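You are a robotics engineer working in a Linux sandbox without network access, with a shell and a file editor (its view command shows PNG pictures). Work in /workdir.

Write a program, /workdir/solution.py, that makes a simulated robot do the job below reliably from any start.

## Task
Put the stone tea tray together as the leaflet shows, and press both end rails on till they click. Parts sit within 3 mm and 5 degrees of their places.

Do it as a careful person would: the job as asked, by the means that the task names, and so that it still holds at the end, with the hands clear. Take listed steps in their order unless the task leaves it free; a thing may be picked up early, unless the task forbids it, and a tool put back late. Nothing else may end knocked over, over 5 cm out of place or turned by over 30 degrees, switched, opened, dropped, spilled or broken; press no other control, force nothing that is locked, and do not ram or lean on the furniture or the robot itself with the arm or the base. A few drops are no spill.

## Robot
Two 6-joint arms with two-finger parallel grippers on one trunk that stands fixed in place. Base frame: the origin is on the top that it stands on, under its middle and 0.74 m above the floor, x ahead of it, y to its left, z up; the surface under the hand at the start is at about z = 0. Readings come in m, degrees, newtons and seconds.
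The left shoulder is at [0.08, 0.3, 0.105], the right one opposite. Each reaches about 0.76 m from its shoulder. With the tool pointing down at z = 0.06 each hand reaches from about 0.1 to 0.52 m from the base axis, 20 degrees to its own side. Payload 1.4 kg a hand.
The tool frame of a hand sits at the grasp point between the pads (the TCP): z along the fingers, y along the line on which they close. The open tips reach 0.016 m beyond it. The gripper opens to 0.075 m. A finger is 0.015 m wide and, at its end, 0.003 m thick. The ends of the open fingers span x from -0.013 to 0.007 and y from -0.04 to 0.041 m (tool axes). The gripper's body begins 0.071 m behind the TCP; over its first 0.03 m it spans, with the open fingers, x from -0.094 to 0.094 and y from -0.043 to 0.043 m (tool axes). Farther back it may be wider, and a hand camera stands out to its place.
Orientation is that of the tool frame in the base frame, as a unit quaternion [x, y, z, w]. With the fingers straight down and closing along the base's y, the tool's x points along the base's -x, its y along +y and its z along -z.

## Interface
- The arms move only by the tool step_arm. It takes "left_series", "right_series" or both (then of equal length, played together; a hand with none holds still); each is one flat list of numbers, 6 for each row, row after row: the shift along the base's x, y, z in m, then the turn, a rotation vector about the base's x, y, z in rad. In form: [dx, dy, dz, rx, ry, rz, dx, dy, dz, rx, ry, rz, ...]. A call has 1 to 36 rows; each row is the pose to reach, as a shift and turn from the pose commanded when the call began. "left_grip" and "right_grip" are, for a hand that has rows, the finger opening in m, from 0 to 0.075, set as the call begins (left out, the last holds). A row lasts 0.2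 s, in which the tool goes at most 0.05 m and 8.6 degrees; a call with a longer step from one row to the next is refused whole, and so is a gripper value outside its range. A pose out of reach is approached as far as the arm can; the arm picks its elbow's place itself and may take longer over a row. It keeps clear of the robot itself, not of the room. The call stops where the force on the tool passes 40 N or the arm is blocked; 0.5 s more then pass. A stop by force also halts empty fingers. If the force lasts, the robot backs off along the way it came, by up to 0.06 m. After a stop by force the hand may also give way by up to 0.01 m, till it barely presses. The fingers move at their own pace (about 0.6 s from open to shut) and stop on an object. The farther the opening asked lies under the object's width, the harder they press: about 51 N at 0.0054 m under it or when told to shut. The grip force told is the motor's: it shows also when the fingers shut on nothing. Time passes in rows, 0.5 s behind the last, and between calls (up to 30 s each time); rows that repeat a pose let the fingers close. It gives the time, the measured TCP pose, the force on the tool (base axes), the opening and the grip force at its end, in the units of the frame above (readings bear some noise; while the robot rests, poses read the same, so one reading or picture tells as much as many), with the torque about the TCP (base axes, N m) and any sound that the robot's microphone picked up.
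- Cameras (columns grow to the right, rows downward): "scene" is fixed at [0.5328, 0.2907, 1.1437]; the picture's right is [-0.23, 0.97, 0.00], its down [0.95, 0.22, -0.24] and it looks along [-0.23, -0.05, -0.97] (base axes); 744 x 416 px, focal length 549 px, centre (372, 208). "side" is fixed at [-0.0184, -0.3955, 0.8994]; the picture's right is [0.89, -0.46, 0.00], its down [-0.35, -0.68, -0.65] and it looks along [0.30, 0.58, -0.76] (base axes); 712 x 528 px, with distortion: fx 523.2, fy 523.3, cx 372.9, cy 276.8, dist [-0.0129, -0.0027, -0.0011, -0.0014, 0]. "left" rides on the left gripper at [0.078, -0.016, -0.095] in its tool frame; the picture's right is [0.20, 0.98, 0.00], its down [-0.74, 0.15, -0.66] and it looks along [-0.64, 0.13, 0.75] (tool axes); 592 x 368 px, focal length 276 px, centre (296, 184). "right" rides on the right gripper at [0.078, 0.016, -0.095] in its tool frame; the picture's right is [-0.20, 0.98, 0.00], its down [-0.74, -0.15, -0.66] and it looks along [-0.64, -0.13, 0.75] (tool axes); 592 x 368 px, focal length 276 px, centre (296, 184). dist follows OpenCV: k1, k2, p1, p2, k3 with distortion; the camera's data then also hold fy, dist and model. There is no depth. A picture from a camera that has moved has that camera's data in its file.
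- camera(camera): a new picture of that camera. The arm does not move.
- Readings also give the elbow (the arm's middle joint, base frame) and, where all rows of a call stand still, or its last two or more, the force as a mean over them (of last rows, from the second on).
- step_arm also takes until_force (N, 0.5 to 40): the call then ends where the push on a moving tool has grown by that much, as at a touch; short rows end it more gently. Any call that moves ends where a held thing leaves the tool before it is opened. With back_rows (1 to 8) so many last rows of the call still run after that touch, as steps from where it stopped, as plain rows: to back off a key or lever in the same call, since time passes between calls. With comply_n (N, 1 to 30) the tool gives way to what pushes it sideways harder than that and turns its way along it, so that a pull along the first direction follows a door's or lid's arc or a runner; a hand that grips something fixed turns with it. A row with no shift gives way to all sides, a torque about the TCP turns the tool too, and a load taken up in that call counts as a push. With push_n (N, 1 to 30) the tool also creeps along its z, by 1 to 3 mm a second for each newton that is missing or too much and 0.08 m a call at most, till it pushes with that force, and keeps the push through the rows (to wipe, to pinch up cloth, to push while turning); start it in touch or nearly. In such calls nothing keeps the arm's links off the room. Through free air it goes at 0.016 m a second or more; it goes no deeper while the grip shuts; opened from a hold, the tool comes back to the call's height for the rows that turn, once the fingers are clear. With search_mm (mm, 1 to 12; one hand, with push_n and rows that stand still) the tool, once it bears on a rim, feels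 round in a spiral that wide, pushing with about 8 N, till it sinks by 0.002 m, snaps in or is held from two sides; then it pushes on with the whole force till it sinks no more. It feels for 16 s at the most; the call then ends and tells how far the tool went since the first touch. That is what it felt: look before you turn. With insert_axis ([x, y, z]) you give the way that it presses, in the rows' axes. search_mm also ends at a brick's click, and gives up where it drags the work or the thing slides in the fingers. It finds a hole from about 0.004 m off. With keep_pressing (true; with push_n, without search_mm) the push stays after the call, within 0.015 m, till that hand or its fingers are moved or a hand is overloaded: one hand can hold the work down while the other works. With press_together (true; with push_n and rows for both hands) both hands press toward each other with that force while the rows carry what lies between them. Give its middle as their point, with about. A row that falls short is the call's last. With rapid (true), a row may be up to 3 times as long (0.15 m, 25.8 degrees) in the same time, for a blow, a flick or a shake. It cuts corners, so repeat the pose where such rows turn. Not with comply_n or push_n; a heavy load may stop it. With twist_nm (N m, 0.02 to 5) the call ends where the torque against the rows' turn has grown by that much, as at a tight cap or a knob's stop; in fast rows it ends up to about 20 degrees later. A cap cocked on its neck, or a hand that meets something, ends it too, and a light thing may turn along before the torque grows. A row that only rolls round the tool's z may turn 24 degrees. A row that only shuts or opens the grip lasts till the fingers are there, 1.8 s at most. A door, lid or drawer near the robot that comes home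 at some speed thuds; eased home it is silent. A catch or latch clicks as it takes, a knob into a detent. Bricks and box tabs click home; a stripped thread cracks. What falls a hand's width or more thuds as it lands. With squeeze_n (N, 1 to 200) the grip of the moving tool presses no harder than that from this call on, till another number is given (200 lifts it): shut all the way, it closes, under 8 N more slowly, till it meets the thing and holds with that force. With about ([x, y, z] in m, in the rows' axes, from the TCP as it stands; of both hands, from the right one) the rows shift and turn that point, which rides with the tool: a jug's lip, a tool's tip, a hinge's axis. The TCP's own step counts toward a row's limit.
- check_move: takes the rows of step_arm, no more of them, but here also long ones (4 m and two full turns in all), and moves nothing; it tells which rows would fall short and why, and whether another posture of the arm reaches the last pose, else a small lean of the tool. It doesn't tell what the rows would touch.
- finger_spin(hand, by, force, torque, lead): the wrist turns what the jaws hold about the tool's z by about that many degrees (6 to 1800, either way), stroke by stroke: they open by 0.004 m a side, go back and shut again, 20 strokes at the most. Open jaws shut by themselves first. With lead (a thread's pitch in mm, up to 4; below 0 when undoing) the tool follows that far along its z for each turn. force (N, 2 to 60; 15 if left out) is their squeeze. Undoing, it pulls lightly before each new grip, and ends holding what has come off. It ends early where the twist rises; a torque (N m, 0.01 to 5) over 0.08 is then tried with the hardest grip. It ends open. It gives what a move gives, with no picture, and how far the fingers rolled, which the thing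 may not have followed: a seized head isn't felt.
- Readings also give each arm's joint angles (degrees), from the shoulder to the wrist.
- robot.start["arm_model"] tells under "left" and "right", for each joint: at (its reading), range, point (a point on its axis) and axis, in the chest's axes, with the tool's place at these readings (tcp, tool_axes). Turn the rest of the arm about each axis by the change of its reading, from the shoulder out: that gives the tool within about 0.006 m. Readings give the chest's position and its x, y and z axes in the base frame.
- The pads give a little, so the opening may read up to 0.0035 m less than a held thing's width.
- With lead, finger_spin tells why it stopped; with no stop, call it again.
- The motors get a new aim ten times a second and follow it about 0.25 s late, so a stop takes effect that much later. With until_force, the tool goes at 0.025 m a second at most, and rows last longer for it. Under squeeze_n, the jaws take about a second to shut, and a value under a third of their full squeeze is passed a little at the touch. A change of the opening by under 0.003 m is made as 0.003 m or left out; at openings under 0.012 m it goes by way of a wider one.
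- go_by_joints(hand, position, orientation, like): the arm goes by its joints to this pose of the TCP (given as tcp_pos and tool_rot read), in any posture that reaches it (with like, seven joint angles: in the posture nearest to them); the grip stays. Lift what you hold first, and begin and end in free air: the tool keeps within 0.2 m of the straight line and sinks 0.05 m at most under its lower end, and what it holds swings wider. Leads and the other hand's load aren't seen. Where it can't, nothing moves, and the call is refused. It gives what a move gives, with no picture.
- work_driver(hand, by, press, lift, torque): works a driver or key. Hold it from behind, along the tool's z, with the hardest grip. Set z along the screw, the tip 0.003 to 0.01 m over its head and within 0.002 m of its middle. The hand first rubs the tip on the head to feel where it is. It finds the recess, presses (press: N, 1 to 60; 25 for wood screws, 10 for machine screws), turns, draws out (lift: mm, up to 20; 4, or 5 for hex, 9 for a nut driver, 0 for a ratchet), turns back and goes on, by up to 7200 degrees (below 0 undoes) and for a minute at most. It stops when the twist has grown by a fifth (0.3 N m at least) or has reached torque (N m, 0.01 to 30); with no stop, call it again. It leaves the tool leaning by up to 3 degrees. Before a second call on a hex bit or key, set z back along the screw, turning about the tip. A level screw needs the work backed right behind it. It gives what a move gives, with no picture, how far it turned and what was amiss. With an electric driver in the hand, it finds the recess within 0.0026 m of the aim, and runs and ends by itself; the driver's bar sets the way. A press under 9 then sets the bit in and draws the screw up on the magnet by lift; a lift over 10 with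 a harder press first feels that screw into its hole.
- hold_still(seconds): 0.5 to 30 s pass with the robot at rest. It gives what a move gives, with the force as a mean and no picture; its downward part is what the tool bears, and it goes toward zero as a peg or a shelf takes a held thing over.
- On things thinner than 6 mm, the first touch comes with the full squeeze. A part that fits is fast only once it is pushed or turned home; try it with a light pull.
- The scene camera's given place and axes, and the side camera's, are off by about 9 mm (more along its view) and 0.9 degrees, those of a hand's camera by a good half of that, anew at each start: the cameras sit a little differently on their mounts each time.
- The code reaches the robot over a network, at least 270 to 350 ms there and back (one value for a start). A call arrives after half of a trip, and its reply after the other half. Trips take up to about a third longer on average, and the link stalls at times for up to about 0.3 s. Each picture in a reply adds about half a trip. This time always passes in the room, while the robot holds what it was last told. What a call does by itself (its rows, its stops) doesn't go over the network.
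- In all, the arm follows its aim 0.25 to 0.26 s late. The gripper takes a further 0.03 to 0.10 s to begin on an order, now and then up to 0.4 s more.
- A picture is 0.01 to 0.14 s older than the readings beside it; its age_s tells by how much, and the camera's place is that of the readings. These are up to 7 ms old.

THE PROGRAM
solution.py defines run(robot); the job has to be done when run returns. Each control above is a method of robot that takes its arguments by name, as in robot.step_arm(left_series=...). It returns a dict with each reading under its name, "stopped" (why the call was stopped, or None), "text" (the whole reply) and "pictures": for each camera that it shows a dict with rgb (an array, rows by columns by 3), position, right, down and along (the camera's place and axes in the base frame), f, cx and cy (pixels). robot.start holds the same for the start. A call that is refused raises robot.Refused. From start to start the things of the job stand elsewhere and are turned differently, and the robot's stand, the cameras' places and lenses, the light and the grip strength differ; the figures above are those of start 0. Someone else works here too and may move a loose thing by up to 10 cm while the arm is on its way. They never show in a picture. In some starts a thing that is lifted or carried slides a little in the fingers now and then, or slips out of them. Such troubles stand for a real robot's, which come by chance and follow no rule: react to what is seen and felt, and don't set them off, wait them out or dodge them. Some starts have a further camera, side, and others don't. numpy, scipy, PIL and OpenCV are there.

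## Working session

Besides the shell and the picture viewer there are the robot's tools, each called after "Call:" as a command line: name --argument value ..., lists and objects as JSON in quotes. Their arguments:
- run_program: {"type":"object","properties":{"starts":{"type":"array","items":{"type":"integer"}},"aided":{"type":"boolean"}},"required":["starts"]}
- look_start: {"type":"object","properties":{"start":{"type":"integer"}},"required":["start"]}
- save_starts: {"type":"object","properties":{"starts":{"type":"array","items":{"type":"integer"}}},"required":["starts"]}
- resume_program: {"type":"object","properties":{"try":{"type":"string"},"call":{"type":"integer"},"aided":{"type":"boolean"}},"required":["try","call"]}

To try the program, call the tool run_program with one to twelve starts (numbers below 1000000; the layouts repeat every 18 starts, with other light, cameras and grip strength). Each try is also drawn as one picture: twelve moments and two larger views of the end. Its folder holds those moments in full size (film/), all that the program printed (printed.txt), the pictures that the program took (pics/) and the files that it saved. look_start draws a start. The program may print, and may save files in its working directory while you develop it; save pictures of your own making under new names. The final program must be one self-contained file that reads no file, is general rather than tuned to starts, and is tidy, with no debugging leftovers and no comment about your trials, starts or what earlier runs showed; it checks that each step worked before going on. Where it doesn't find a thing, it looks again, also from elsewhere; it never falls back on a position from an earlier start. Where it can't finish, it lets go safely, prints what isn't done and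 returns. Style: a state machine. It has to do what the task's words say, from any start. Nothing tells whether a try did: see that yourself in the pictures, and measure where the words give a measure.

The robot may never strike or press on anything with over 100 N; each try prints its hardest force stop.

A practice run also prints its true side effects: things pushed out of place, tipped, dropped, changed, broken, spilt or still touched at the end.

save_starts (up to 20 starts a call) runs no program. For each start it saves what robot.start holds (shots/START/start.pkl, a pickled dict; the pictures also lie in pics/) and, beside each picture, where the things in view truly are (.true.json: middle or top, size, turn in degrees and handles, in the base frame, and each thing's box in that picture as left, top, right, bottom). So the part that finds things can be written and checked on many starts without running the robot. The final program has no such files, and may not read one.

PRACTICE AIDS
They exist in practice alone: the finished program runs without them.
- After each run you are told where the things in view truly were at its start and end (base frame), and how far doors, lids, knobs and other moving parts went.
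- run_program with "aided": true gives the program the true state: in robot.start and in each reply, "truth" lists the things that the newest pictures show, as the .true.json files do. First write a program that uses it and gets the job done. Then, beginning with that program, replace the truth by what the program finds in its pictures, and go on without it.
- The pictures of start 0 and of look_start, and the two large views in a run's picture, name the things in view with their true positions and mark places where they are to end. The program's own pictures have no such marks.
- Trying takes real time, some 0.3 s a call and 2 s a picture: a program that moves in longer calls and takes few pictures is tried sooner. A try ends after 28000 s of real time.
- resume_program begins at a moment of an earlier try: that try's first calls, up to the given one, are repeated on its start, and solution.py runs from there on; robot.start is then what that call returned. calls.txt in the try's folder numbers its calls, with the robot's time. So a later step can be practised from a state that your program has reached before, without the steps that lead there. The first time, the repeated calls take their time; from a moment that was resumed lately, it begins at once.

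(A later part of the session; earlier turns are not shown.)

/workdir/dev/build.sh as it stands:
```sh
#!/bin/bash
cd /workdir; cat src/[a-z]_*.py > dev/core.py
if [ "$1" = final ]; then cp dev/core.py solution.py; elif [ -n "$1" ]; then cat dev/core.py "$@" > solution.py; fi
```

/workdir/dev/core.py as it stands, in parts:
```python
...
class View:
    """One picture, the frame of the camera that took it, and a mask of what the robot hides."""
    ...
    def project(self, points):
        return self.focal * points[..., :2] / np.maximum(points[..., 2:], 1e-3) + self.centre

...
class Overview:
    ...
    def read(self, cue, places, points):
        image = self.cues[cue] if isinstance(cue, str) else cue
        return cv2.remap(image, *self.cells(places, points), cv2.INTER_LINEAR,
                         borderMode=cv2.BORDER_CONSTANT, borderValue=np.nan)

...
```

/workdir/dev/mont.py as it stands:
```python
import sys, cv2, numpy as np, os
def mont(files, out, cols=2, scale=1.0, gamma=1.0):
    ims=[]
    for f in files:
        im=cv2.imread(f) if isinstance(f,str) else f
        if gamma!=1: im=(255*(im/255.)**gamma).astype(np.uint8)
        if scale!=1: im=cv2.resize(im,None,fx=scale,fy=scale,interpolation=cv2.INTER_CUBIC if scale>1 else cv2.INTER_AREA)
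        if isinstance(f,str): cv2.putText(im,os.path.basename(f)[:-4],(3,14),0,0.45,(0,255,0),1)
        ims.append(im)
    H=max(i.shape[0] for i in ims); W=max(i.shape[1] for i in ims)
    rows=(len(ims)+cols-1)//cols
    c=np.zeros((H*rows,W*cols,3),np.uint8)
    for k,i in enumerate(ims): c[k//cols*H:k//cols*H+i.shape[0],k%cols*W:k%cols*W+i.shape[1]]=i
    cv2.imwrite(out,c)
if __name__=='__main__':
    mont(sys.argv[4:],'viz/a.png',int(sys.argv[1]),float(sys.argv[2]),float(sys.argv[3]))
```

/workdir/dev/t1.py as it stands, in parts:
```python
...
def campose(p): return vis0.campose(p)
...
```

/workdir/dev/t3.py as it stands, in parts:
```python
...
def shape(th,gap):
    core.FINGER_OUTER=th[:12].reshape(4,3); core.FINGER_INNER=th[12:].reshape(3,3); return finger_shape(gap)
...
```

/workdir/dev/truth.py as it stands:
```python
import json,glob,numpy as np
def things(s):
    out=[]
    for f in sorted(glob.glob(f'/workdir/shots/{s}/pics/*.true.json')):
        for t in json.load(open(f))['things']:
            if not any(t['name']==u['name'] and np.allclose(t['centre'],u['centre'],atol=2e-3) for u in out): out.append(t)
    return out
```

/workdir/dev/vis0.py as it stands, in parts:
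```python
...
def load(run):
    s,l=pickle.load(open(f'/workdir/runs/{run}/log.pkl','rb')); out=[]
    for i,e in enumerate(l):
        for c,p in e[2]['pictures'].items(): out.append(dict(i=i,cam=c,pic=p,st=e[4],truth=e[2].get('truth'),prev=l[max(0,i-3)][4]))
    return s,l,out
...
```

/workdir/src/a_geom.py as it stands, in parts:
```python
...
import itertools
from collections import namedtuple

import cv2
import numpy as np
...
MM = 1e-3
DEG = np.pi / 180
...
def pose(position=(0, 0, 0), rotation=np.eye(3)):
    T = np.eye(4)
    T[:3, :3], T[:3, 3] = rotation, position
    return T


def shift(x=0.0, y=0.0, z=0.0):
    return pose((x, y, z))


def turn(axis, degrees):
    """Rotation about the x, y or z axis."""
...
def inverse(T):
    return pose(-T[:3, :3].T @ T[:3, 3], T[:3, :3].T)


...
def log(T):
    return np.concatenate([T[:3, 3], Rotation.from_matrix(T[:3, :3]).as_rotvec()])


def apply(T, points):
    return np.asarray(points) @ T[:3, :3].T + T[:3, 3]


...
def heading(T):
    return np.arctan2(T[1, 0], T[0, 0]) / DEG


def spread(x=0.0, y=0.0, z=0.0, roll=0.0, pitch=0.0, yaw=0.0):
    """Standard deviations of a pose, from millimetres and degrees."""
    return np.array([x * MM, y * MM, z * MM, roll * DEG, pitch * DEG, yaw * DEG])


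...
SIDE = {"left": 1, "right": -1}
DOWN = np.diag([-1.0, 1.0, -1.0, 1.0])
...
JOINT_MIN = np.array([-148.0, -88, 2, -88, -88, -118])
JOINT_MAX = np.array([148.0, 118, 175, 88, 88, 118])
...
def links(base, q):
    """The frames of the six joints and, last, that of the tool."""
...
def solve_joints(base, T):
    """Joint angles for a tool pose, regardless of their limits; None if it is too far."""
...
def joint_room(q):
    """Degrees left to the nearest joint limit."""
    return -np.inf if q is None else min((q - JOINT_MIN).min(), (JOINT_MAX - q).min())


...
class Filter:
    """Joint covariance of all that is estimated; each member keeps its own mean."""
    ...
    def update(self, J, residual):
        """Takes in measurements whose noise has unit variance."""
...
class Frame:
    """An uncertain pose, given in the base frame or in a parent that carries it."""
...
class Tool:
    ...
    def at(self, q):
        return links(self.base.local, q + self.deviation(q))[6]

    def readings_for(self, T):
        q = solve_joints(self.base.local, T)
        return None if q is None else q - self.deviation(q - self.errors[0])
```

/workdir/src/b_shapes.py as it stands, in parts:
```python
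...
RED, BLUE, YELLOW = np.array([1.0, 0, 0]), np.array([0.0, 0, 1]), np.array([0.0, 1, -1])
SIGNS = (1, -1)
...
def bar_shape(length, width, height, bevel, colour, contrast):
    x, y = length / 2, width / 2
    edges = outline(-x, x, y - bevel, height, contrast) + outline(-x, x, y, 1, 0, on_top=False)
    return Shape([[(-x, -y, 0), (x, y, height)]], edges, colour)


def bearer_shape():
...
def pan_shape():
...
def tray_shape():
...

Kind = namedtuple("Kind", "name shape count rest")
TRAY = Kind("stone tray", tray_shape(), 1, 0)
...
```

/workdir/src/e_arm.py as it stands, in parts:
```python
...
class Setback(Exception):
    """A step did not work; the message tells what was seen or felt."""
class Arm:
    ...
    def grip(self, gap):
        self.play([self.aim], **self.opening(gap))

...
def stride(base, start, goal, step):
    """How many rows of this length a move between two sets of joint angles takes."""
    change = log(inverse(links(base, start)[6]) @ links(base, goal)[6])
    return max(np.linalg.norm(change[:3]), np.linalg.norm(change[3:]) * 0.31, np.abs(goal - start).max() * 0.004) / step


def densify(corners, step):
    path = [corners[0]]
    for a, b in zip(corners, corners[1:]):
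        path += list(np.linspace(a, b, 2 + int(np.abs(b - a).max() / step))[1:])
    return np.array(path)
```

```bash
cd /workdir; python3 - <<'E'
p='src/b_shapes.py'; s=open(p).read()
i=s.index('Kind = namedtuple'); 
s=s[:i]+'''Kind = namedtuple("Kind", "name shape rest grip seats", defaults=(None, ()))
Grip = namedtuple("Grip", "offset depth width entry")
Grip.__doc__ = """Where the fingertips take a part: how far from its middle and above its underside, how
wide it is there, and from what height above its seat the tray guides it."""


def notches(*numbers):
    return [shift(0, (number - 4) * 25 * MM, 41 * MM) for number in numbers]


SLAT_GRIP = Grip(0, 3.5 * MM, 13 * MM, 13 * MM)
TRAY = Kind("stone tray", tray_shape(), 0)
BLOCK = Kind("rail block", bar_shape(110, 40, 14, 0, YELLOW, 1), 0)
PAN = Kind("drip pan", pan_shape(), 0, Grip(0, 6 * MM, 8 * MM, 46 * MM), [shift(z=8.3 * MM)])
BEARER = Kind("bearer", bearer_shape(), 0, Grip(37.5 * MM, 4 * MM, 12 * MM, 24 * MM),
              [shift(s * 70 * MM, 0, 30 * MM) @ turn("z", 90) for s in SIGNS])
PALE_SLAT = Kind("pale slat", bar_shape(240, 13, 13, 0, YELLOW, 1), 0, SLAT_GRIP, notches(1, 3, 4, 5, 7))
DARK_SLAT = Kind("dark slat", bar_shape(240, 13, 13, 0.15, RED, -1), 0, SLAT_GRIP, notches(2, 6))
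RAIL = Kind("end rail", bar_shape(204, 30, 12, 0.35, RED, -1), 13 * MM, Grip(45 * MM, 4 * MM, 30 * MM, 11 * MM),
            [shift(s * 120 * MM, 0, 54 * MM) @ turn("z", 90) for s in SIGNS])
LEAFLET_STEPS = (PAN, BEARER, PALE_SLAT, DARK_SLAT, RAIL)
'''
s=s.replace('''Kind = namedtuple("Kind", "name shape rest grip seats", defaults=(None, ()))
Grip = namedtuple("Grip", "offset depth width entry")
Grip.__doc__ = """Where the fingertips take a part: how far from its middle and above its underside, how
wide it is there, and from what height above its seat the tray guides it."""
''','''@dataclass
class Grip:
    """How a part is taken: where the fingertips lie from its middle and above its underside,
    its width there, and the height above its seat from which the tray guides it."""
    offset: float
    depth: float
    width: float
    entry: float


@dataclass(eq=False)
class Kind:
    """A sort of thing, the height at which it lies about, and its seats in the tray."""
    name: str
    shape: Shape
    rest: float
    grip: Grip = None
    seats: list = ()
''')
open(p,'w').write(s)
p='src/a_geom.py'; s=open(p).read()
s=s.replace("from collections import namedtuple\n","from collections import namedtuple\nfrom dataclasses import dataclass\n")
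open(p,'w').write(s)
E
cat > src/f_plan.py <<'E'


# ---------------------------------------------------------------- planning

Plan = namedtuple("Plan", "cost arm hold pick target")
LEAFLET_BOX = np.array([[(0, -0.21, 0), (0.12, 0.21, 0.33)]])
LEAFLET_LEAN = 36
FIXTURES = np.array([[(-1, -1, -1), (1, 1, -0.002)], [(-0.04, -0.04, 0), (0.04, 0.04, 1.2)],
                     [(0.015, 0.255, 0), (0.105, 0.345, 0.16)], [(0.015, -0.345, 0), (0.105, -0.255, 0.16)]])
GRIPPER_BODY = np.array([*itertools.product((-90, -55, -20, 15), (-65, -22, 22, 65), (-66, -130, -200)),
                         *itertools.product((70, 106), (-36, 0, 36), (-89, -125))]) * MM
FINGER_SKIN = np.array([(x, y, z) for z, y, back in ((16, 3.1, -8), (6, 4.3, -13), (-12, 7.5, -29), (-49, 23, -60))
                        for x in np.linspace(back, 6, 4)]) * MM
LINK_RADIUS = 0.045
CRUISE = 0.12
ROOM = 2.5


def skin(shape):
    """Points along the edges of a shape's outer box."""
    counts = np.ceil((shape.high - shape.low) / 0.02).astype(int) + 1
    points = np.array(list(itertools.product(*map(np.linspace, shape.low, shape.high, counts))))
    return points[((points == shape.low) | (points == shape.high)).sum(1) >= 2]


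def hand_points(gap):
    fingers = FINGER_SKIN + (0, gap / 2, 0)
    return np.vstack([fingers, fingers * (1, -1, 1), GRIPPER_BODY])


def hold_pose(kind, end, lean):
    """The tool in the frame of a part that it holds; its camera is over the nearer end."""
    height = kind.grip.depth + 7 * MM * abs(np.sin(lean * DEG))
    return turn("z", end) @ shift(-kind.grip.offset, 0, height) @ turn("y", -lean) @ DOWN @ shift(z=-16 * MM)


def rolled(kind, roll):
    """Tips the hand over a part's long axis; the closing fingers then set the part straight."""
    rise = (kind.grip.width / 2 + 8 * MM) * abs(np.sin(roll * DEG))
    return shift(z=kind.grip.depth + rise) @ turn("x", roll) @ shift(z=-kind.grip.depth)


def reach(arm, T):
    q = arm.tool.readings_for(T)
    return q if joint_room(q) > ROOM else None


def raised(arm, T, height, radius=1.0):
    """Joint angles above a tool pose, drawn in to a radius and leaning as much as they must."""
    outward = T[:2, 3] - arm.base[:2, 3]
    bearing = turn("z", np.arctan2(outward[1], outward[0]) / DEG)
    centre = arm.base[:2, 3] + outward * np.clip(radius / np.linalg.norm(outward), 0, 1)
    for lean in range(0, 46, 3):
        tilt = bearing @ turn("y", -lean) @ bearing.T
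        q = arm.tool.readings_for(shift(*centre, max(height, T[2, 3])) @ tilt @ pose(rotation=T[:3, :3]))
        if q is not None and q[3] < JOINT_MAX[3] - ROOM and q[3] > JOINT_MIN[3] + ROOM:
            return q.clip(JOINT_MIN + ROOM, JOINT_MAX - ROOM)
    return None


class Planner:
    """Finds grasps, viewpoints and routes among obstacles, each a pose and its boxes."""

    def __init__(self, obstacles):
        obstacles = [(np.eye(4), FIXTURES), *obstacles]
        self.into = np.array([inverse(T) for T, boxes in obstacles for _ in boxes])
        self.boxes = np.concatenate([boxes for _, boxes in obstacles])

    def distance(self, points, first=0):
        local = points @ self.into[first:, :3, :3].transpose(0, 2, 1) + self.into[first:, None, :3, 3]
        outside = np.maximum(self.boxes[first:, :1] - local, local - self.boxes[first:, 1:]).clip(0)
        return np.sqrt(np.square(outside).sum(-1).min(0))

    def clearance(self, arm, path, points):
        """Least distance of the forearm and of points that ride with the tool from all obstacles."""
        frames = np.array([links(arm.tool.base.local, q + arm.tool.errors[0]) for q in path])
        carried = points @ frames[:, 6, :3, :3].transpose(0, 2, 1) + frames[:, None, 6, :3, 3]
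        forearm = np.linspace(frames[:, 2, :3, 3], frames[:, 3, :3, 3], 5)
        return min(self.distance(carried.reshape(-1, 3)).min(), self.distance(forearm.reshape(-1, 3)).min() - LINK_RADIUS)

    def route(self, arm, goal, load):
        """Corners of a clear way to the goal: straight if it is near, else over the top."""
        points, start = np.vstack([hand_points(arm.gap), *load]), arm.tool.q
        here, there = arm.tool.world, arm.tool.at(goal)
        options = [[start, goal]] if stride(arm.base, start, goal, 0.15) < 1 else []
        for height, radius in ((CRUISE, 1), (CRUISE + 0.02, 0.36), (0.17, 0.3), (0.2, 0.24), (0.25, 0.3)):
            options.append([raised(arm, here, CRUISE), raised(arm, here, height, radius),
                            raised(arm, there, height, radius), raised(arm, there, CRUISE)])
        best, widest = None, 3 * MM
        for corners in options:
            if all(q is not None for q in corners):
                margin = self.clearance(arm, densify(corners, 4), points)
                if margin > max(3 * MM, min(0.022, self.clearance(arm, [corners[0], corners[-1]], points) - 2 * MM)):
                    return [*corners, goal]
                if margin > widest:
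                    best, widest = [*corners, goal], margin
        if best is None:
            raise Setback(f"the {arm.hand} arm has no clear way")
        return best

    def strain(self, arm, T, gap, rise):
        """What it costs to work at a tool pose and to rise from it; infinite if it can't be done."""
        q, above = reach(arm, T), reach(arm, shift(z=rise) @ T)
        if q is None or above is None or raised(arm, T, CRUISE) is None:
            return np.inf
        tips = self.distance(apply(T, hand_points(gap)[:2 * len(FINGER_SKIN)]), 1).min()
        body = self.clearance(arm, [q], GRIPPER_BODY)
        if tips < 0.5 * MM or body < 6 * MM:
            return np.inf
        return (max(0, 1 - tips / (5 * MM)) + 3 * max(0, 1 - body / 0.02)
                + max(0, 1 - min(joint_room(q), joint_room(above)) / 8) + (q[5] / 150) ** 2)

    def picks(self, arm, kind, source):
        """The ways to take a part where it lies, as (cost, hold, tool pose in the part's frame)."""
        for end, lean in itertools.product((0, 180), (0, 8, -10, 16, -20, 24, -30, 32)):
            hold = hold_pose(kind, end, lean)
            for roll in (0, 6, -6, 12, -12):
                pick = rolled(kind, roll) @ hold
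                cost = self.strain(arm, source @ pick, kind.grip.width + 12 * MM, 0.025)
                if cost < np.inf:
                    yield cost + (lean / (10 if lean > 0 else 16)) ** 2 + abs(roll) / 3, hold, pick
                    break

    def transfer(self, arm, kind, picks, target, rise):
        """The cheapest of some picks that also sets the part down at a target, either way round."""
        best = Plan(np.inf, arm, None, None, None)
        for cost, hold, pick in sorted(picks, key=lambda entry: entry[0]):
            for turned in (target, target @ turn("z", 180)):
                if cost < best.cost:
                    total = cost + self.strain(arm, turned @ hold, kind.grip.width, rise)
                    best = Plan(total, arm, hold, pick, turned) if total < best.cost else best
        return best

    def relay(self, arms, kind, source, taker, seat):
        """A move to a free spot on the table, from which another arm or a better grasp does the rest."""
        picks = {arm: list(self.picks(arm, kind, source)) for arm in arms}
        outline = skin(kind.shape)
        spots = []
        for x, y, angle in itertools.product(np.arange(0.14, 0.53, 0.025), np.arange(-0.55, 0.56, 0.025), range(0, 180, 15)):
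            spot = shift(x, y, kind.rest and 11 * MM) @ turn("z", angle)
            far = [np.hypot(*(spot - arm.base)[:2, 3]) for arm in arms]
            if 0.18 < far[arms.index(taker)] < 0.47:
                giver = min((d for d, arm in zip(far, arms) if picks[arm]), default=1)
                spots.append((max(giver, far[arms.index(taker)], 0.3), spot))
        best, tried = Plan(np.inf, None, None, None, None), 0
        for _, spot in sorted(spots, key=lambda entry: entry[0]):
            if tried < 40 and best.cost > 2 and self.distance(apply(spot, outline), 1).min() > 0.02:
                tried += 1
                first = min((self.transfer(arm, kind, picks[arm], spot, 0.03) for arm in arms), key=lambda plan: plan.cost)
                if first.cost < best.cost:
                    second = self.transfer(taker, kind, self.picks(taker, kind, spot), seat, kind.grip.entry + 0.01)
                    if second.cost < EASY and first.cost + second.cost < best.cost:
                        best = first._replace(cost=first.cost + second.cost)
        return best

    def viewpoints(self, arm, shape, T, margin):
        """Joint angles from which the hand camera shows a shape, as (worth, angles), best first."""
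        points, found = apply(T, skin(shape)), []
        top = apply(T, (0, 0, shape.high[2]))
        for yaw, back, height, lean in itertools.product(range(0, 360, 30), (0, 0.04, 0.08, 0.15, 0.24, 0.33),
                                                        (0.08, 0.12), (-15, 0, 15)):
            tool = pose(top) @ turn("z", heading(T) + yaw) @ shift(-back, 0, height) @ turn("y", -lean) @ DOWN
            q = solve_joints(arm.tool.base.local, tool)
            if joint_room(q) > 8:
                seen = apply(inverse(tool @ arm.camera.local), points)
                slope = seen[:, :2] / seen[:, 2:].clip(1e-3)
                inside = (np.abs(slope[:, 0]) < 1) & (np.abs(slope[:, 1]) < 0.62)
                sharpness = (tool @ arm.camera.local)[2, 3] - top[2]
                worth = inside.mean() ** 2 * (sharpness / np.square(seen).sum(1)).mean() ** 0.5
                found.append((worth, q - arm.tool.errors[0]))
        found = sorted(found, key=lambda entry: -entry[0])[:80]
        return [(worth, q) for worth, q in found
                if worth > 0.3 and self.clearance(arm, [q], hand_points(Arm.WIDE_OPEN)) > margin]


EASY = 4.0
E
dev/build.sh; cat > dev/t7.py <<'E'
from t1 import *
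from truth import things
class R: pass
KN={k.name:k for k in (PAN,PALE_SLAT,DARK_SLAT,RAIL,BLOCK,TRAY)}; KN.update({'notched bearer':BEARER,'stone tea tray':TRAY})
def tpose(t):
    k=KN[t['name']]; return shift(*t['centre'][:2],k.rest)@turn('z',t['yaw']+(90 if k in(BEARER,RAIL) else 0))
if __name__=='__main__':
  for s in map(int,sys.argv[1:]):
    r=R(); r.start=pickle.load(open(f'shots/{s}/start.pkl','rb')); F=Filter(); arms=[Arm(r,F,h) for h in SIDE]; T=things(s)
    loose=[(KN[t['name']],tpose(t)) for t in T if t['name'] in KN]; tray=[p for k,p in loose if k is TRAY][0]
    lf=[t for t in T if 'leaflet' in t['name']][0]; L=shift(*lf['centre'][:2])@turn('z',lf['yaw']+90)
    if L[0,0]<0: L=L@turn('z',180)
    L=L@shift(-.0965)@turn('y',36); main=min(arms,key=lambda a:np.linalg.norm(a.base[:2,3]-tray[:2,3])); txt=''; placed=[]; t0=time.time()
    for k in LEAFLET_STEPS:
        txt+=' '+k.name[:4]+':'
        for seat in k.seats:
            c=[e for e in loose if e[0] is k]
            if not c: txt+=' none'; continue
            e=min(c,key=lambda e:np.linalg.norm(e[1][:2,3]-main.base[:2,3])); loose=[u for u in loose if u is not e]
            P=Planner([(L,LEAFLET_BOX)]+[(p,u.shape.boxes) for u,p in loose+placed]); S=tray@seat
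            pl=P.transfer(main,k,P.picks(main,k,e[1]),S,k.grip.entry+.01)
            ln=lambda pl:np.arccos(-pl.hold[2,2])/DEG
            txt+=' %.1f'%pl.cost
            if pl.cost>EASY:
                pl=P.relay(arms,k,e[1],main,S); txt+='>%s%.1f'%(pl.arm and pl.arm.hand[0],pl.cost)
            placed.append((k,S))
    print(s,'%.0fs'%(time.time()-t0),txt)
E
python3 dev/t7.py 0 1 2 3 4 5 6 7 8 > /tmp/a & python3 dev/t7.py 9 10 11 12 13 14 15 16 17 > /tmp/b; wait; cat /tmp/a /tmp/b
```

```text
0 1s  drip: 0.2 bear: 0.2 0.8 pale: 0.8 0.3 0.3 2.4 inf>r1.1 dark: 0.3 1.5 end : inf>l4.3 0.2
1 1s  drip: 0.3 bear: 0.1 0.7 pale: 0.9 0.3 1.0 10.2>r0.3 7.0>r1.2 dark: 4.9>r0.3 inf>r0.3 end : 4.3>l4.3 0.5
2 2s  drip: 0.3 bear: 0.1 2.6 pale: 0.8 0.3 0.4 2.2 8.8>l8.7 dark: 1.0 inf>r0.3 end : inf>l5.5 0.2
3 1s  drip: 0.2 bear: 0.2 0.8 pale: 1.0 1.0 3.0 inf>r0.3 inf>r1.4 dark: 2.5 10.2>l10.3 end : 0.7 0.2
4 4s  drip: 0.2 bear: 0.9 0.2 pale: 3.2 7.9>l8.2 14.4>l6.7 inf>r1.4 inf>r1.9 dark: inf>r0.7 inf>r1.4 end : 4.8>Noneinf 0.4
5 1s  drip: 0.2 bear: 0.0 0.7 pale: 0.8 0.9 1.2 inf>r0.3 inf>r1.1 dark: 4.9>l4.7 inf>r0.3 end : 0.8 0.2
9 3s  drip: 0.3 bear: 0.1 2.7 pale: 0.9 0.3 0.3 6.2>l6.3 inf>r1.0 dark: 0.8 5.0>l5.0 end : inf>Noneinf 0.2
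10 3s  drip: 0.2 bear: 0.1 2.6 pale: 1.2 1.3 2.9 8.8>l8.7 inf>r1.1 dark: 4.9>l4.9 5.0>l4.9 end : 0.4 0.5
11 2s  drip: 0.3 bear: 0.7 0.7 pale: 0.9 10.1>l10.0 14.6>l14.6 8.4>l8.2 inf>r1.2 dark: inf>r0.3 inf>r0.4 end : 0.8 0.3
12 2s  drip: 0.2 bear: 0.8 2.6 pale: 0.7 2.9 2.9 inf>r0.2 inf>r1.3 dark: 1.4 10.1>r0.6 end : inf>r11.7 0.5
13 3s  drip: 0.2 bear: 0.3 0.0 pale: 0.9 0.9 4.9>l4.8 5.5>l5.2 inf>r1.2 dark: 6.8>l6.8 14.6>l14.6 end : 1.1 0.3
14 2s  drip: 0.0 bear: 0.2 0.2 pale: 0.8 2.7 2.0 inf>r0.1 inf>r0.6 dark: inf>r0.7 inf>r0.1 end : 6.7>l6.7 1.4
15 3s  drip: 0.2 bear: 0.1 0.6 pale: 0.8 7.0>l6.9 4.9>l4.9 6.1>l6.0 inf>r0.9 dark: 6.9>l6.8 inf>r0.3 end : 0.6 0.3
16 1s  drip: 0.3 bear: 0.1 7.8>l7.8 pale: 0.8 0.4 0.4 inf>r0.6 inf>r1.1 dark: 3.0 inf>r0.6 end : 1.7 0.3
17 2s  drip: 0.3 bear: 0.2 2.9 pale: 0.9 0.3 5.1>l5.2 inf>r0.6 inf>r1.1 dark: 1.0 1.4 end : inf>l5.3 0.3Traceback (most recent call last):
  File "/workdir/dev/t7.py", line 11, in <module>
    lf=[t for t in T if 'leaflet' in t['name']][0]; L=shift(*lf['centre'][:2])@turn('z',lf['yaw']+90)
       ~~~~~~~~~~~~~~~~~~~~~~~~~~~~~~~~~~~~~~~~^^^
IndexError: list index out of range
```

```bash
cd /workdir; python3 dev/mont.py 2 1 0.8 shots/6/pics/000_scene.png shots/24/pics/000_scene.png shots/6/pics/000_left.png shots/6/pics/000_right.png; python3 - <<'E'
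import sys; sys.path.insert(0,'dev')
from t7 import *
print([t['name'] for t in things(6)],[(t['name'],t['centre'],t['yaw']) for t in things(24) if 'leaf' in t['name']])
for s in (0,2,9,12,17,4,14):
    r=R(); r.start=pickle.load(open(f'shots/{s}/start.pkl','rb')); F=Filter(); arm=Arm(r,F,'left'); T=things(s)
    src=min([tpose(t) for t in T if t['name']=='end rail'],key=lambda p:np.linalg.norm(p[:2,3]-(.06,.3))); P=Planner([]); print(s,src[:2,3],heading(src))
    for end in (0,180):
        for lean in (0,-20):
            t=src@hold_pose(RAIL,end,lean); q=arm.tool.readings_for(t); print('  ',end,lean,q.round(),'%.3f'%P.clearance(arm,[q],GRIPPER_BODY))
E
```

```text
['stone tea tray', 'drip pan', 'notched bearer', 'notched bearer', 'pale slat', 'dark slat', 'pale slat', 'pale slat', 'pale slat', 'dark slat', 'pale slat', 'end rail', 'end rail', 'rail block'] []
0 [0.15 0.39] 84.0
   0 0 [ 42. -31. 148.  63.   0.  42.] 0.000
   0 -20 [ 55.  -9. 141.  66.  -9.  27.] 0.003
   180 0 [  43.  -30.  148.   63.    0. -139.] 0.005
   180 -20 [  18.  -44.  158.   58.   18. -116.] 0.000
2 [0.14 0.38] 88.0
   0 0 [ 46. -35. 150.  65.   0.  42.] 0.000
   0 -20 [ 60. -12. 144.  67.  -9.  27.] 0.000
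   180 0 [  46.  -34.  150.   65.    0. -138.] 0.000
   180 -20 [  18.  -48.  159.   62.   19. -111.] 0.000
9 [0.15 0.34] 85.0
   0 0 [ 23. -39. 151.  68.   0.  62.] 0.000
   0 -20 [ 45. -19. 148.  67. -12.  38.] 0.000
   180 0 [  24.  -38.  151.   68.    0. -119.] 0.000
   180 -20 [-11. -40. 157.  66.  20. -84.] 0.000
12 [0.16 0.26] 93.0
   0 0 [-22. -38. 151.  67.  -1. 115.] 0.000
   0 -20 [ 12. -37. 156.  65. -20.  81.] 0.000
   180 0 [-21. -38. 151.  67.  -0. -66.] 0.000
   180 -20 [-44. -19. 148.  66.  13. -42.] 0.000
17 [0.16 0.37] 80.0
   0 0 [ 33. -32. 149.  64.   0.  47.] 0.000
   0 -20 [ 48. -11. 143.  66. -10.  31.] 0.004
   180 0 [  33.  -32.  149.   64.    0. -133.] 0.000
   180 -20 [   6.  -42.  158.   59.   19. -107.] 0.000
4 [0.22 0.19] 92.0
   0 0 [-35. -13. 138.  56.  -1. 127.] 0.054
   0 -20 [-18. -20. 148.  45. -19. 111.] 0.047
   180 0 [-34. -13. 138.  56.  -1. -54.] 0.049
   180 -20 [-46.   3. 130.  63.  13. -40.] 0.062
14 [0.16 0.28] 77.0
   0 0 [ -9. -38. 151.  68.  -0.  86.] 0.000
   0 -20 [ 20. -25. 152.  66. -17.  56.] 0.000
   180 0 [ -8. -38. 151.  68.  -0. -95.] 0.000
   180 -20 [-39. -29. 153.  65.  17. -63.] 0.000
```

View /workdir/viz/a.png

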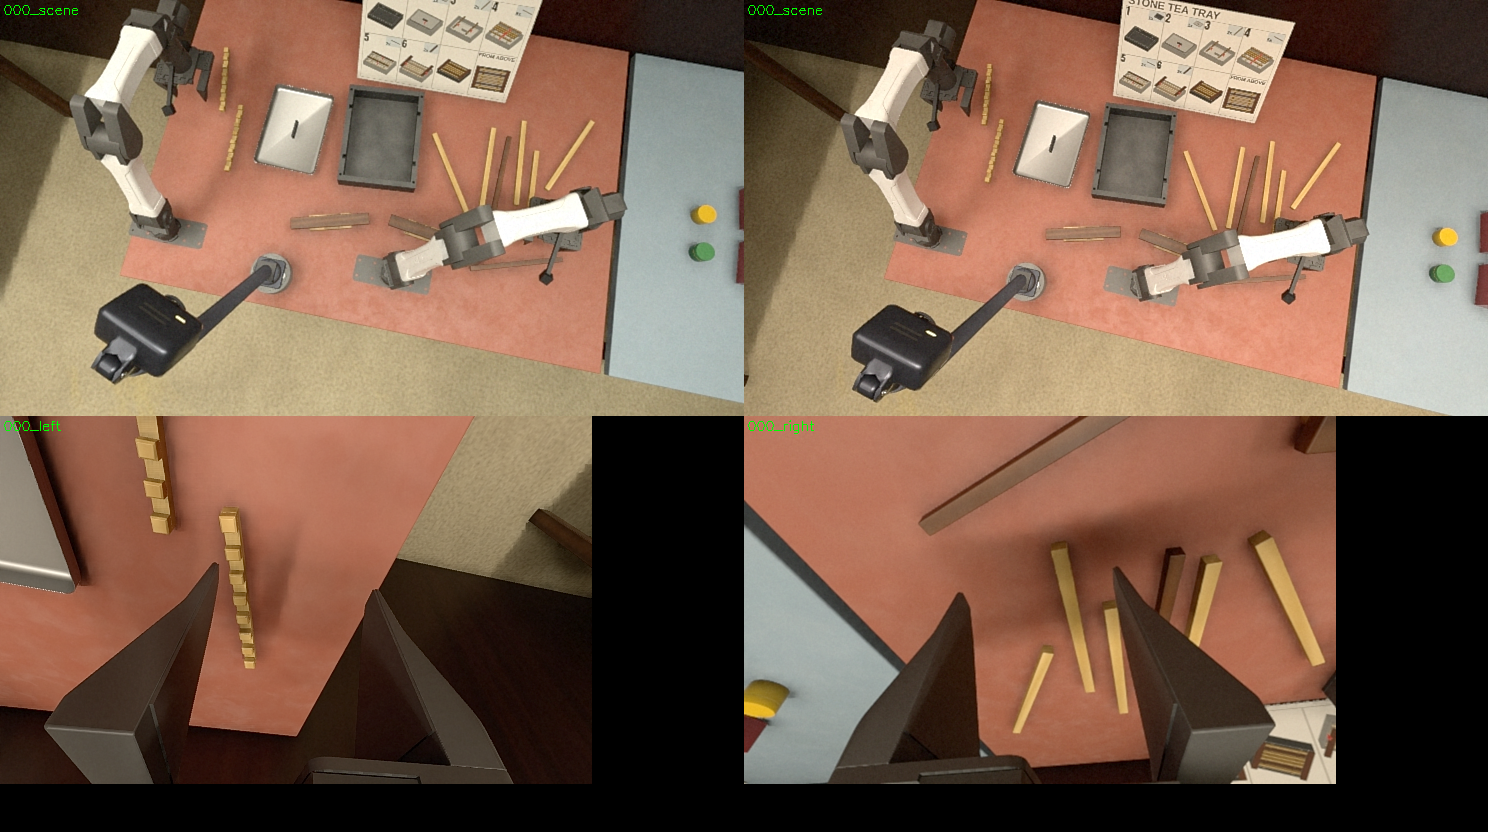

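```bash
cd /workdir; ls runs/008_start14/film runs/009_start0/film | head -30 | tr '\n' ' '; python3 - <<'E'
import sys; sys.path.insert(0,'dev')
from t1 import *
ims=[]
for s,c in ((0,'side'),(2,'scene'),(5,'side'),(11,'side')):
    st,L=pickle.load(open(f'runs/009_start{s}/log.pkl','rb'))
    for tag,cn,path,q0,q,o in L:
        if cn==c and path is None:
            p=o['pictures'][c]; F=Filter(); v=View(p,Frame(F,campose(p),spread())); 
            for P in ((.06,.3,.1),):
                u=v.project(apply(inverse(v.camera.world),np.array([P])))[0].astype(int)
                im=np.pad(p['rgb'][...,::-1],((200,200),(200,200),(0,0)))[u[1]+200-110:u[1]+200+80,u[0]+200-150:u[0]+200+80]
                ims.append(np.ascontiguousarray(im))
mont(ims,'viz/a.png',2,3,.55)
E
```

```text
runs/008_start14/film: 00_0s.png 01_6s.png 02_12s.png 03_12s.png 04_19s.png 05_26s.png 06_31s.png 07_37s.png 08_45s.png 09_45s.png 10_50s.png 11_54s.png  runs/009_start0/film: 00_0s.png 01_17s.png 02_24s.png 03_35s.png 04_47s.png 05_59s.png 06_72s.png 07_84s.png 08_97s.png 09_112s.png 10_128s.png 11_141s.png 
```

View /workdir/viz/a.png

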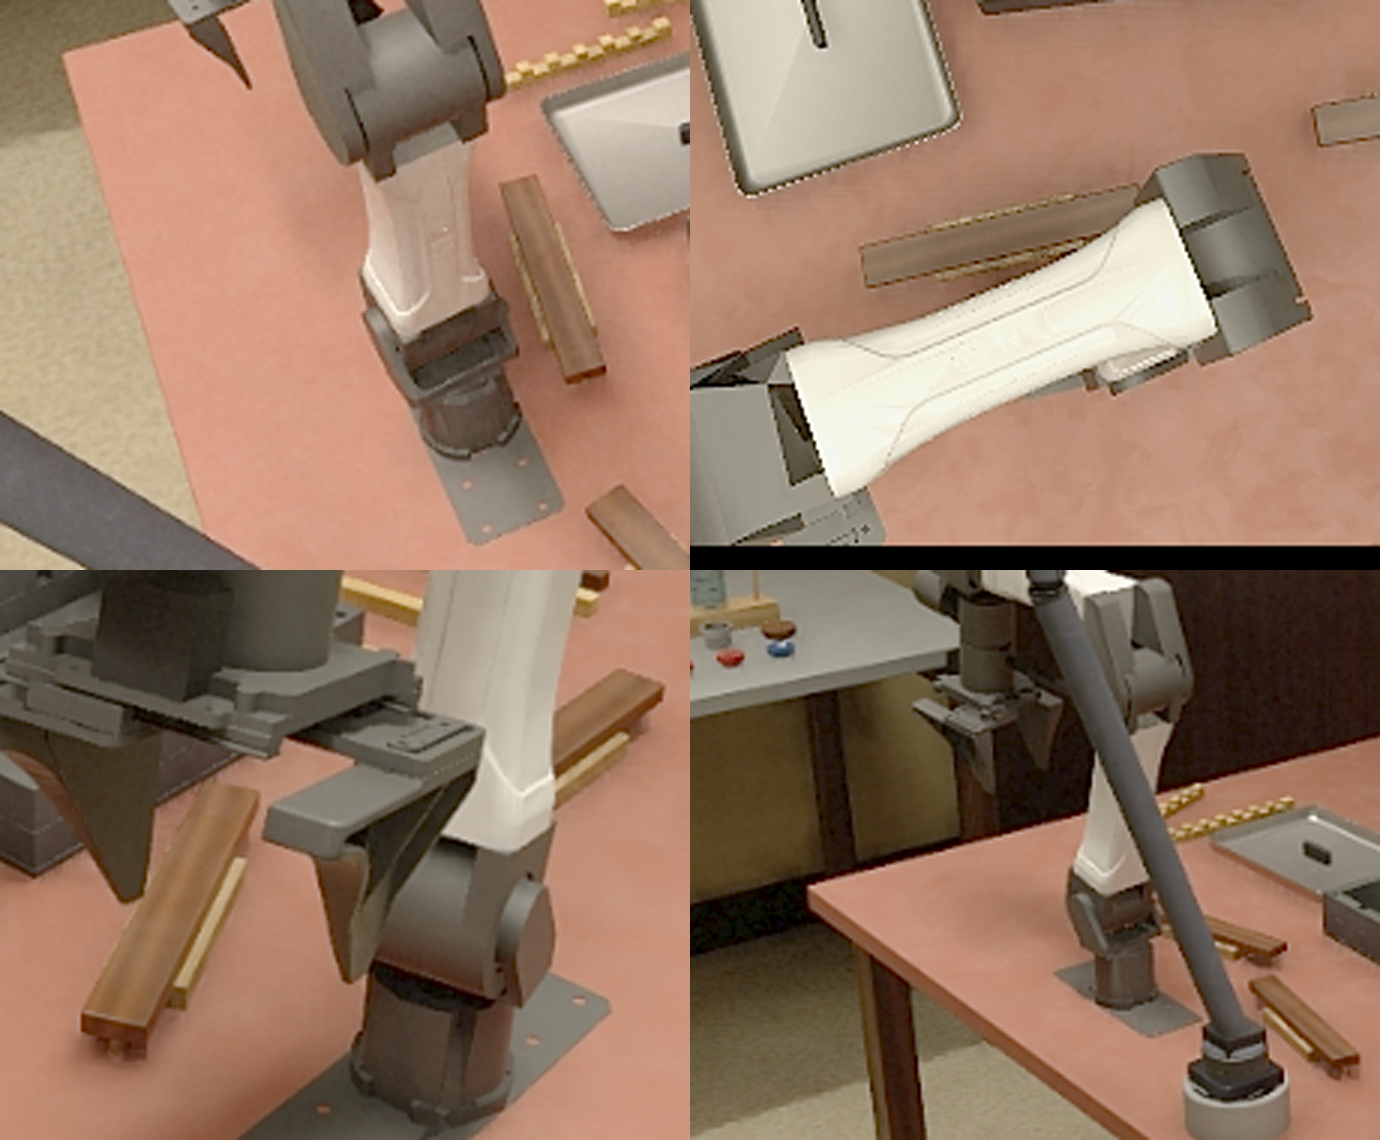

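```bash
cd /workdir; python3 - <<'E'
p='src/f_plan.py'; s=open(p).read()
a=s.index('FIXTURES = '); b=s.index('LINK_RADIUS')
s=s[:a]+'''FIXTURES = np.array([[(-1, -1, -1), (1, 1, -0.002)], [(0, 0, 0), (0, 0, 1.2)],
                     [(0.06, 0.3, 0), (0.06, 0.3, 0.11)], [(0.06, -0.3, 0), (0.06, -0.3, 0.11)]])
FIXTURE_RADII = (0, 0.04, 0.054, 0.054)
GRIPPER_BODY = np.array([*itertools.product((-90, -55, -20, 15), (-45, 0, 45), (-66, -100)),
                         *itertools.product((-80, -10), (-35, 35), (-140, -180)),
                         *itertools.product((70, 106), (-36, 0, 36), (-89, -125))]) * MM
FINGER_SKIN = np.array([(x, y, z) for z, y, back in ((16, 3.1, -8), (6, 4.3, -13), (-12, 7.5, -29), (-56, 27, -70))
                        for x in np.linspace(back, 6, 4)]) * MM
'''+s[b:]
s=s.replace('''        self.boxes = np.concatenate([boxes for _, boxes in obstacles])
''','''        self.boxes = np.concatenate([boxes for _, boxes in obstacles])
        self.radii = np.pad(FIXTURE_RADII, (0, len(self.boxes) - len(FIXTURES)))[:, None]
''')
s=s.replace("return np.sqrt(np.square(outside).sum(-1).min(0))","return (np.sqrt(np.square(outside).sum(-1)) - self.radii[first:]).min(0)")
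a=s.index('    def relay('); b=s.index('    def viewpoints')
s=s[:a]+'''    def relay(self, arms, kind, source, taker, seat):
        """A move to a free spot on the table, from which another arm or a better grasp does the rest."""
        outline, best = skin(kind.shape), Plan(np.inf, None, None, None, None)
        grid = itertools.product(np.arange(0.14, 0.53, 0.025), np.arange(-0.55, 0.56, 0.025), range(0, 180, 15))
        spots = np.array([shift(x, y, min(kind.rest, PEG)) @ turn("z", angle) for x, y, angle in grid])
        for arm in arms:
            picks = sorted(self.picks(arm, kind, source), key=lambda entry: entry[0])[:6]
            far = np.array([np.linalg.norm(spots[:, :2, 3] - a.base[:2, 3], axis=1) for a in (arm, taker)])
            order, tries = np.argsort(np.abs(far - 0.3).max(0)), 60
            for spot in spots[order]:
                if not picks or not tries or best.cost < picks[0][0] + 1:
                    break
                if self.distance(apply(spot, outline), 1).min() > 0.02:
                    tries -= 1
                    first = self.transfer(arm, kind, picks, spot, 0.03)
                    if first.cost < best.cost:
                        rest = self.transfer(taker, kind, self.picks(taker, kind, spot), seat, kind.grip.entry).cost
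                        if rest < EASY and first.cost + rest < best.cost:
                            best = first._replace(cost=first.cost + rest)
        return best

'''+s[b:]
s=s.replace("\n\nEASY = 4.0\n","").replace("ROOM = 2.5\n","ROOM = 2.5\nEASY = 4.0\nPEG = 11 * MM\n")
open(p,'w').write(s)
p='dev/t7.py'; s=open(p).read()
s=s.replace("lf=[t for t in T if 'leaflet' in t['name']][0];","lf=([t for t in T if 'leaflet' in t['name']]+[dict(centre=[.67,-.2],yaw=-90)])[0];")
open(p,'w').write(s)
E
dev/build.sh;python3 dev/t7.py 0 1 2 3 4 5 6 7 8 > /tmp/a & python3 dev/t7.py 9 10 11 12 13 14 15 16 17 > /tmp/b; wait; cat /tmp/a /tmp/b
```

```text
0 1s  drip: 0.2 bear: 0.2 0.8 pale: 0.8 0.3 0.3 2.4 inf>r0.8 dark: 0.3 1.5 end : 3.8 0.2
1 3s  drip: 0.3 bear: 0.1 0.7 pale: 0.9 0.3 1.0 10.2>r0.4 7.0>r1.0 dark: 4.9>r0.4 inf>r0.4 end : 4.9>l2.8 0.5
2 1s  drip: 0.3 bear: 0.1 2.6 pale: 0.8 0.3 0.4 2.2 8.8>r0.9 dark: 1.0 inf>r0.3 end : 6.5>l5.0 0.2
3 2s  drip: 0.2 bear: 0.2 0.8 pale: 1.0 1.0 3.0 inf>r0.3 inf>r1.2 dark: 2.5 10.2>r0.3 end : 0.7 0.2
4 4s  drip: 0.2 bear: 0.9 0.2 pale: 3.2 7.9>r0.9 14.4>r0.9 inf>r0.8 inf>r0.7 dark: inf>r0.5 inf>r0.8 end : 4.8>Noneinf 0.4
5 1s  drip: 0.2 bear: 0.0 0.7 pale: 0.8 0.9 1.2 inf>r0.3 inf>r1.1 dark: 4.9>r0.2 inf>r0.3 end : 0.4 0.2
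6 2s  drip: 0.7 bear: 7.1>l0.4 inf>l0.3 pale: 0.6 0.0 0.1 0.7 10.8>r11.2 dark: 0.0 0.1 end : 4.4>r2.5 0.5
7 1s  drip: 0.3 bear: 0.1 4.9>l4.9 pale: 0.9 0.4 0.9 1.7 7.0>r0.9 dark: 10.3>r0.4 inf>r0.5 end : 6.8>l5.6 1.4
8 1s  drip: 0.2 bear: 0.1 0.5 pale: 0.7 0.7 0.9 inf>r0.2 inf>r0.8 dark: inf>r6.0 inf>r0.2 end : 6.1>l0.7 0.2
9 1s  drip: 0.3 bear: 0.1 2.7 pale: 0.9 0.3 0.3 6.2>r0.5 inf>r1.0 dark: 0.8 5.0>r0.5 end : 6.1>l6.2 0.2
10 1s  drip: 0.2 bear: 0.1 2.6 pale: 1.2 1.3 2.9 8.8>r0.3 inf>r1.1 dark: 4.9>r0.3 5.0>r0.3 end : 0.4 0.5
11 2s  drip: 0.3 bear: 0.7 0.7 pale: 0.9 10.1>r0.2 14.6>r0.2 8.4>r0.2 inf>r1.0 dark: inf>r0.2 inf>r0.3 end : 0.8 0.3
12 2s  drip: 0.2 bear: 0.8 2.6 pale: 0.7 2.9 2.9 inf>r0.2 inf>r1.1 dark: 1.4 10.1>r0.4 end : 5.7>l5.5 0.5
13 2s  drip: 0.2 bear: 0.3 0.0 pale: 0.9 0.9 4.9>r0.3 5.5>r0.3 inf>r1.1 dark: 6.8>r0.3 14.6>r0.3 end : 1.1 0.3
14 1s  drip: 0.0 bear: 0.2 0.2 pale: 0.8 2.7 2.0 inf>r0.1 inf>r0.6 dark: inf>r0.1 inf>r0.1 end : 3.0 0.9
15 1s  drip: 0.2 bear: 0.1 0.6 pale: 0.8 4.8>r2.6 4.9>r0.3 6.1>r1.0 inf>r0.9 dark: 6.9>r0.3 inf>r0.3 end : 0.6 0.3
16 1s  drip: 0.3 bear: 0.1 7.8>l7.9 pale: 0.8 0.4 0.4 inf>r0.6 inf>r0.9 dark: 3.0 inf>r0.6 end : 0.6 0.4
17 1s  drip: 0.3 bear: 0.2 2.9 pale: 0.9 0.3 5.1>r0.3 inf>r0.3 inf>r0.8 dark: 1.0 1.4 end : 2.7 0.3
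```

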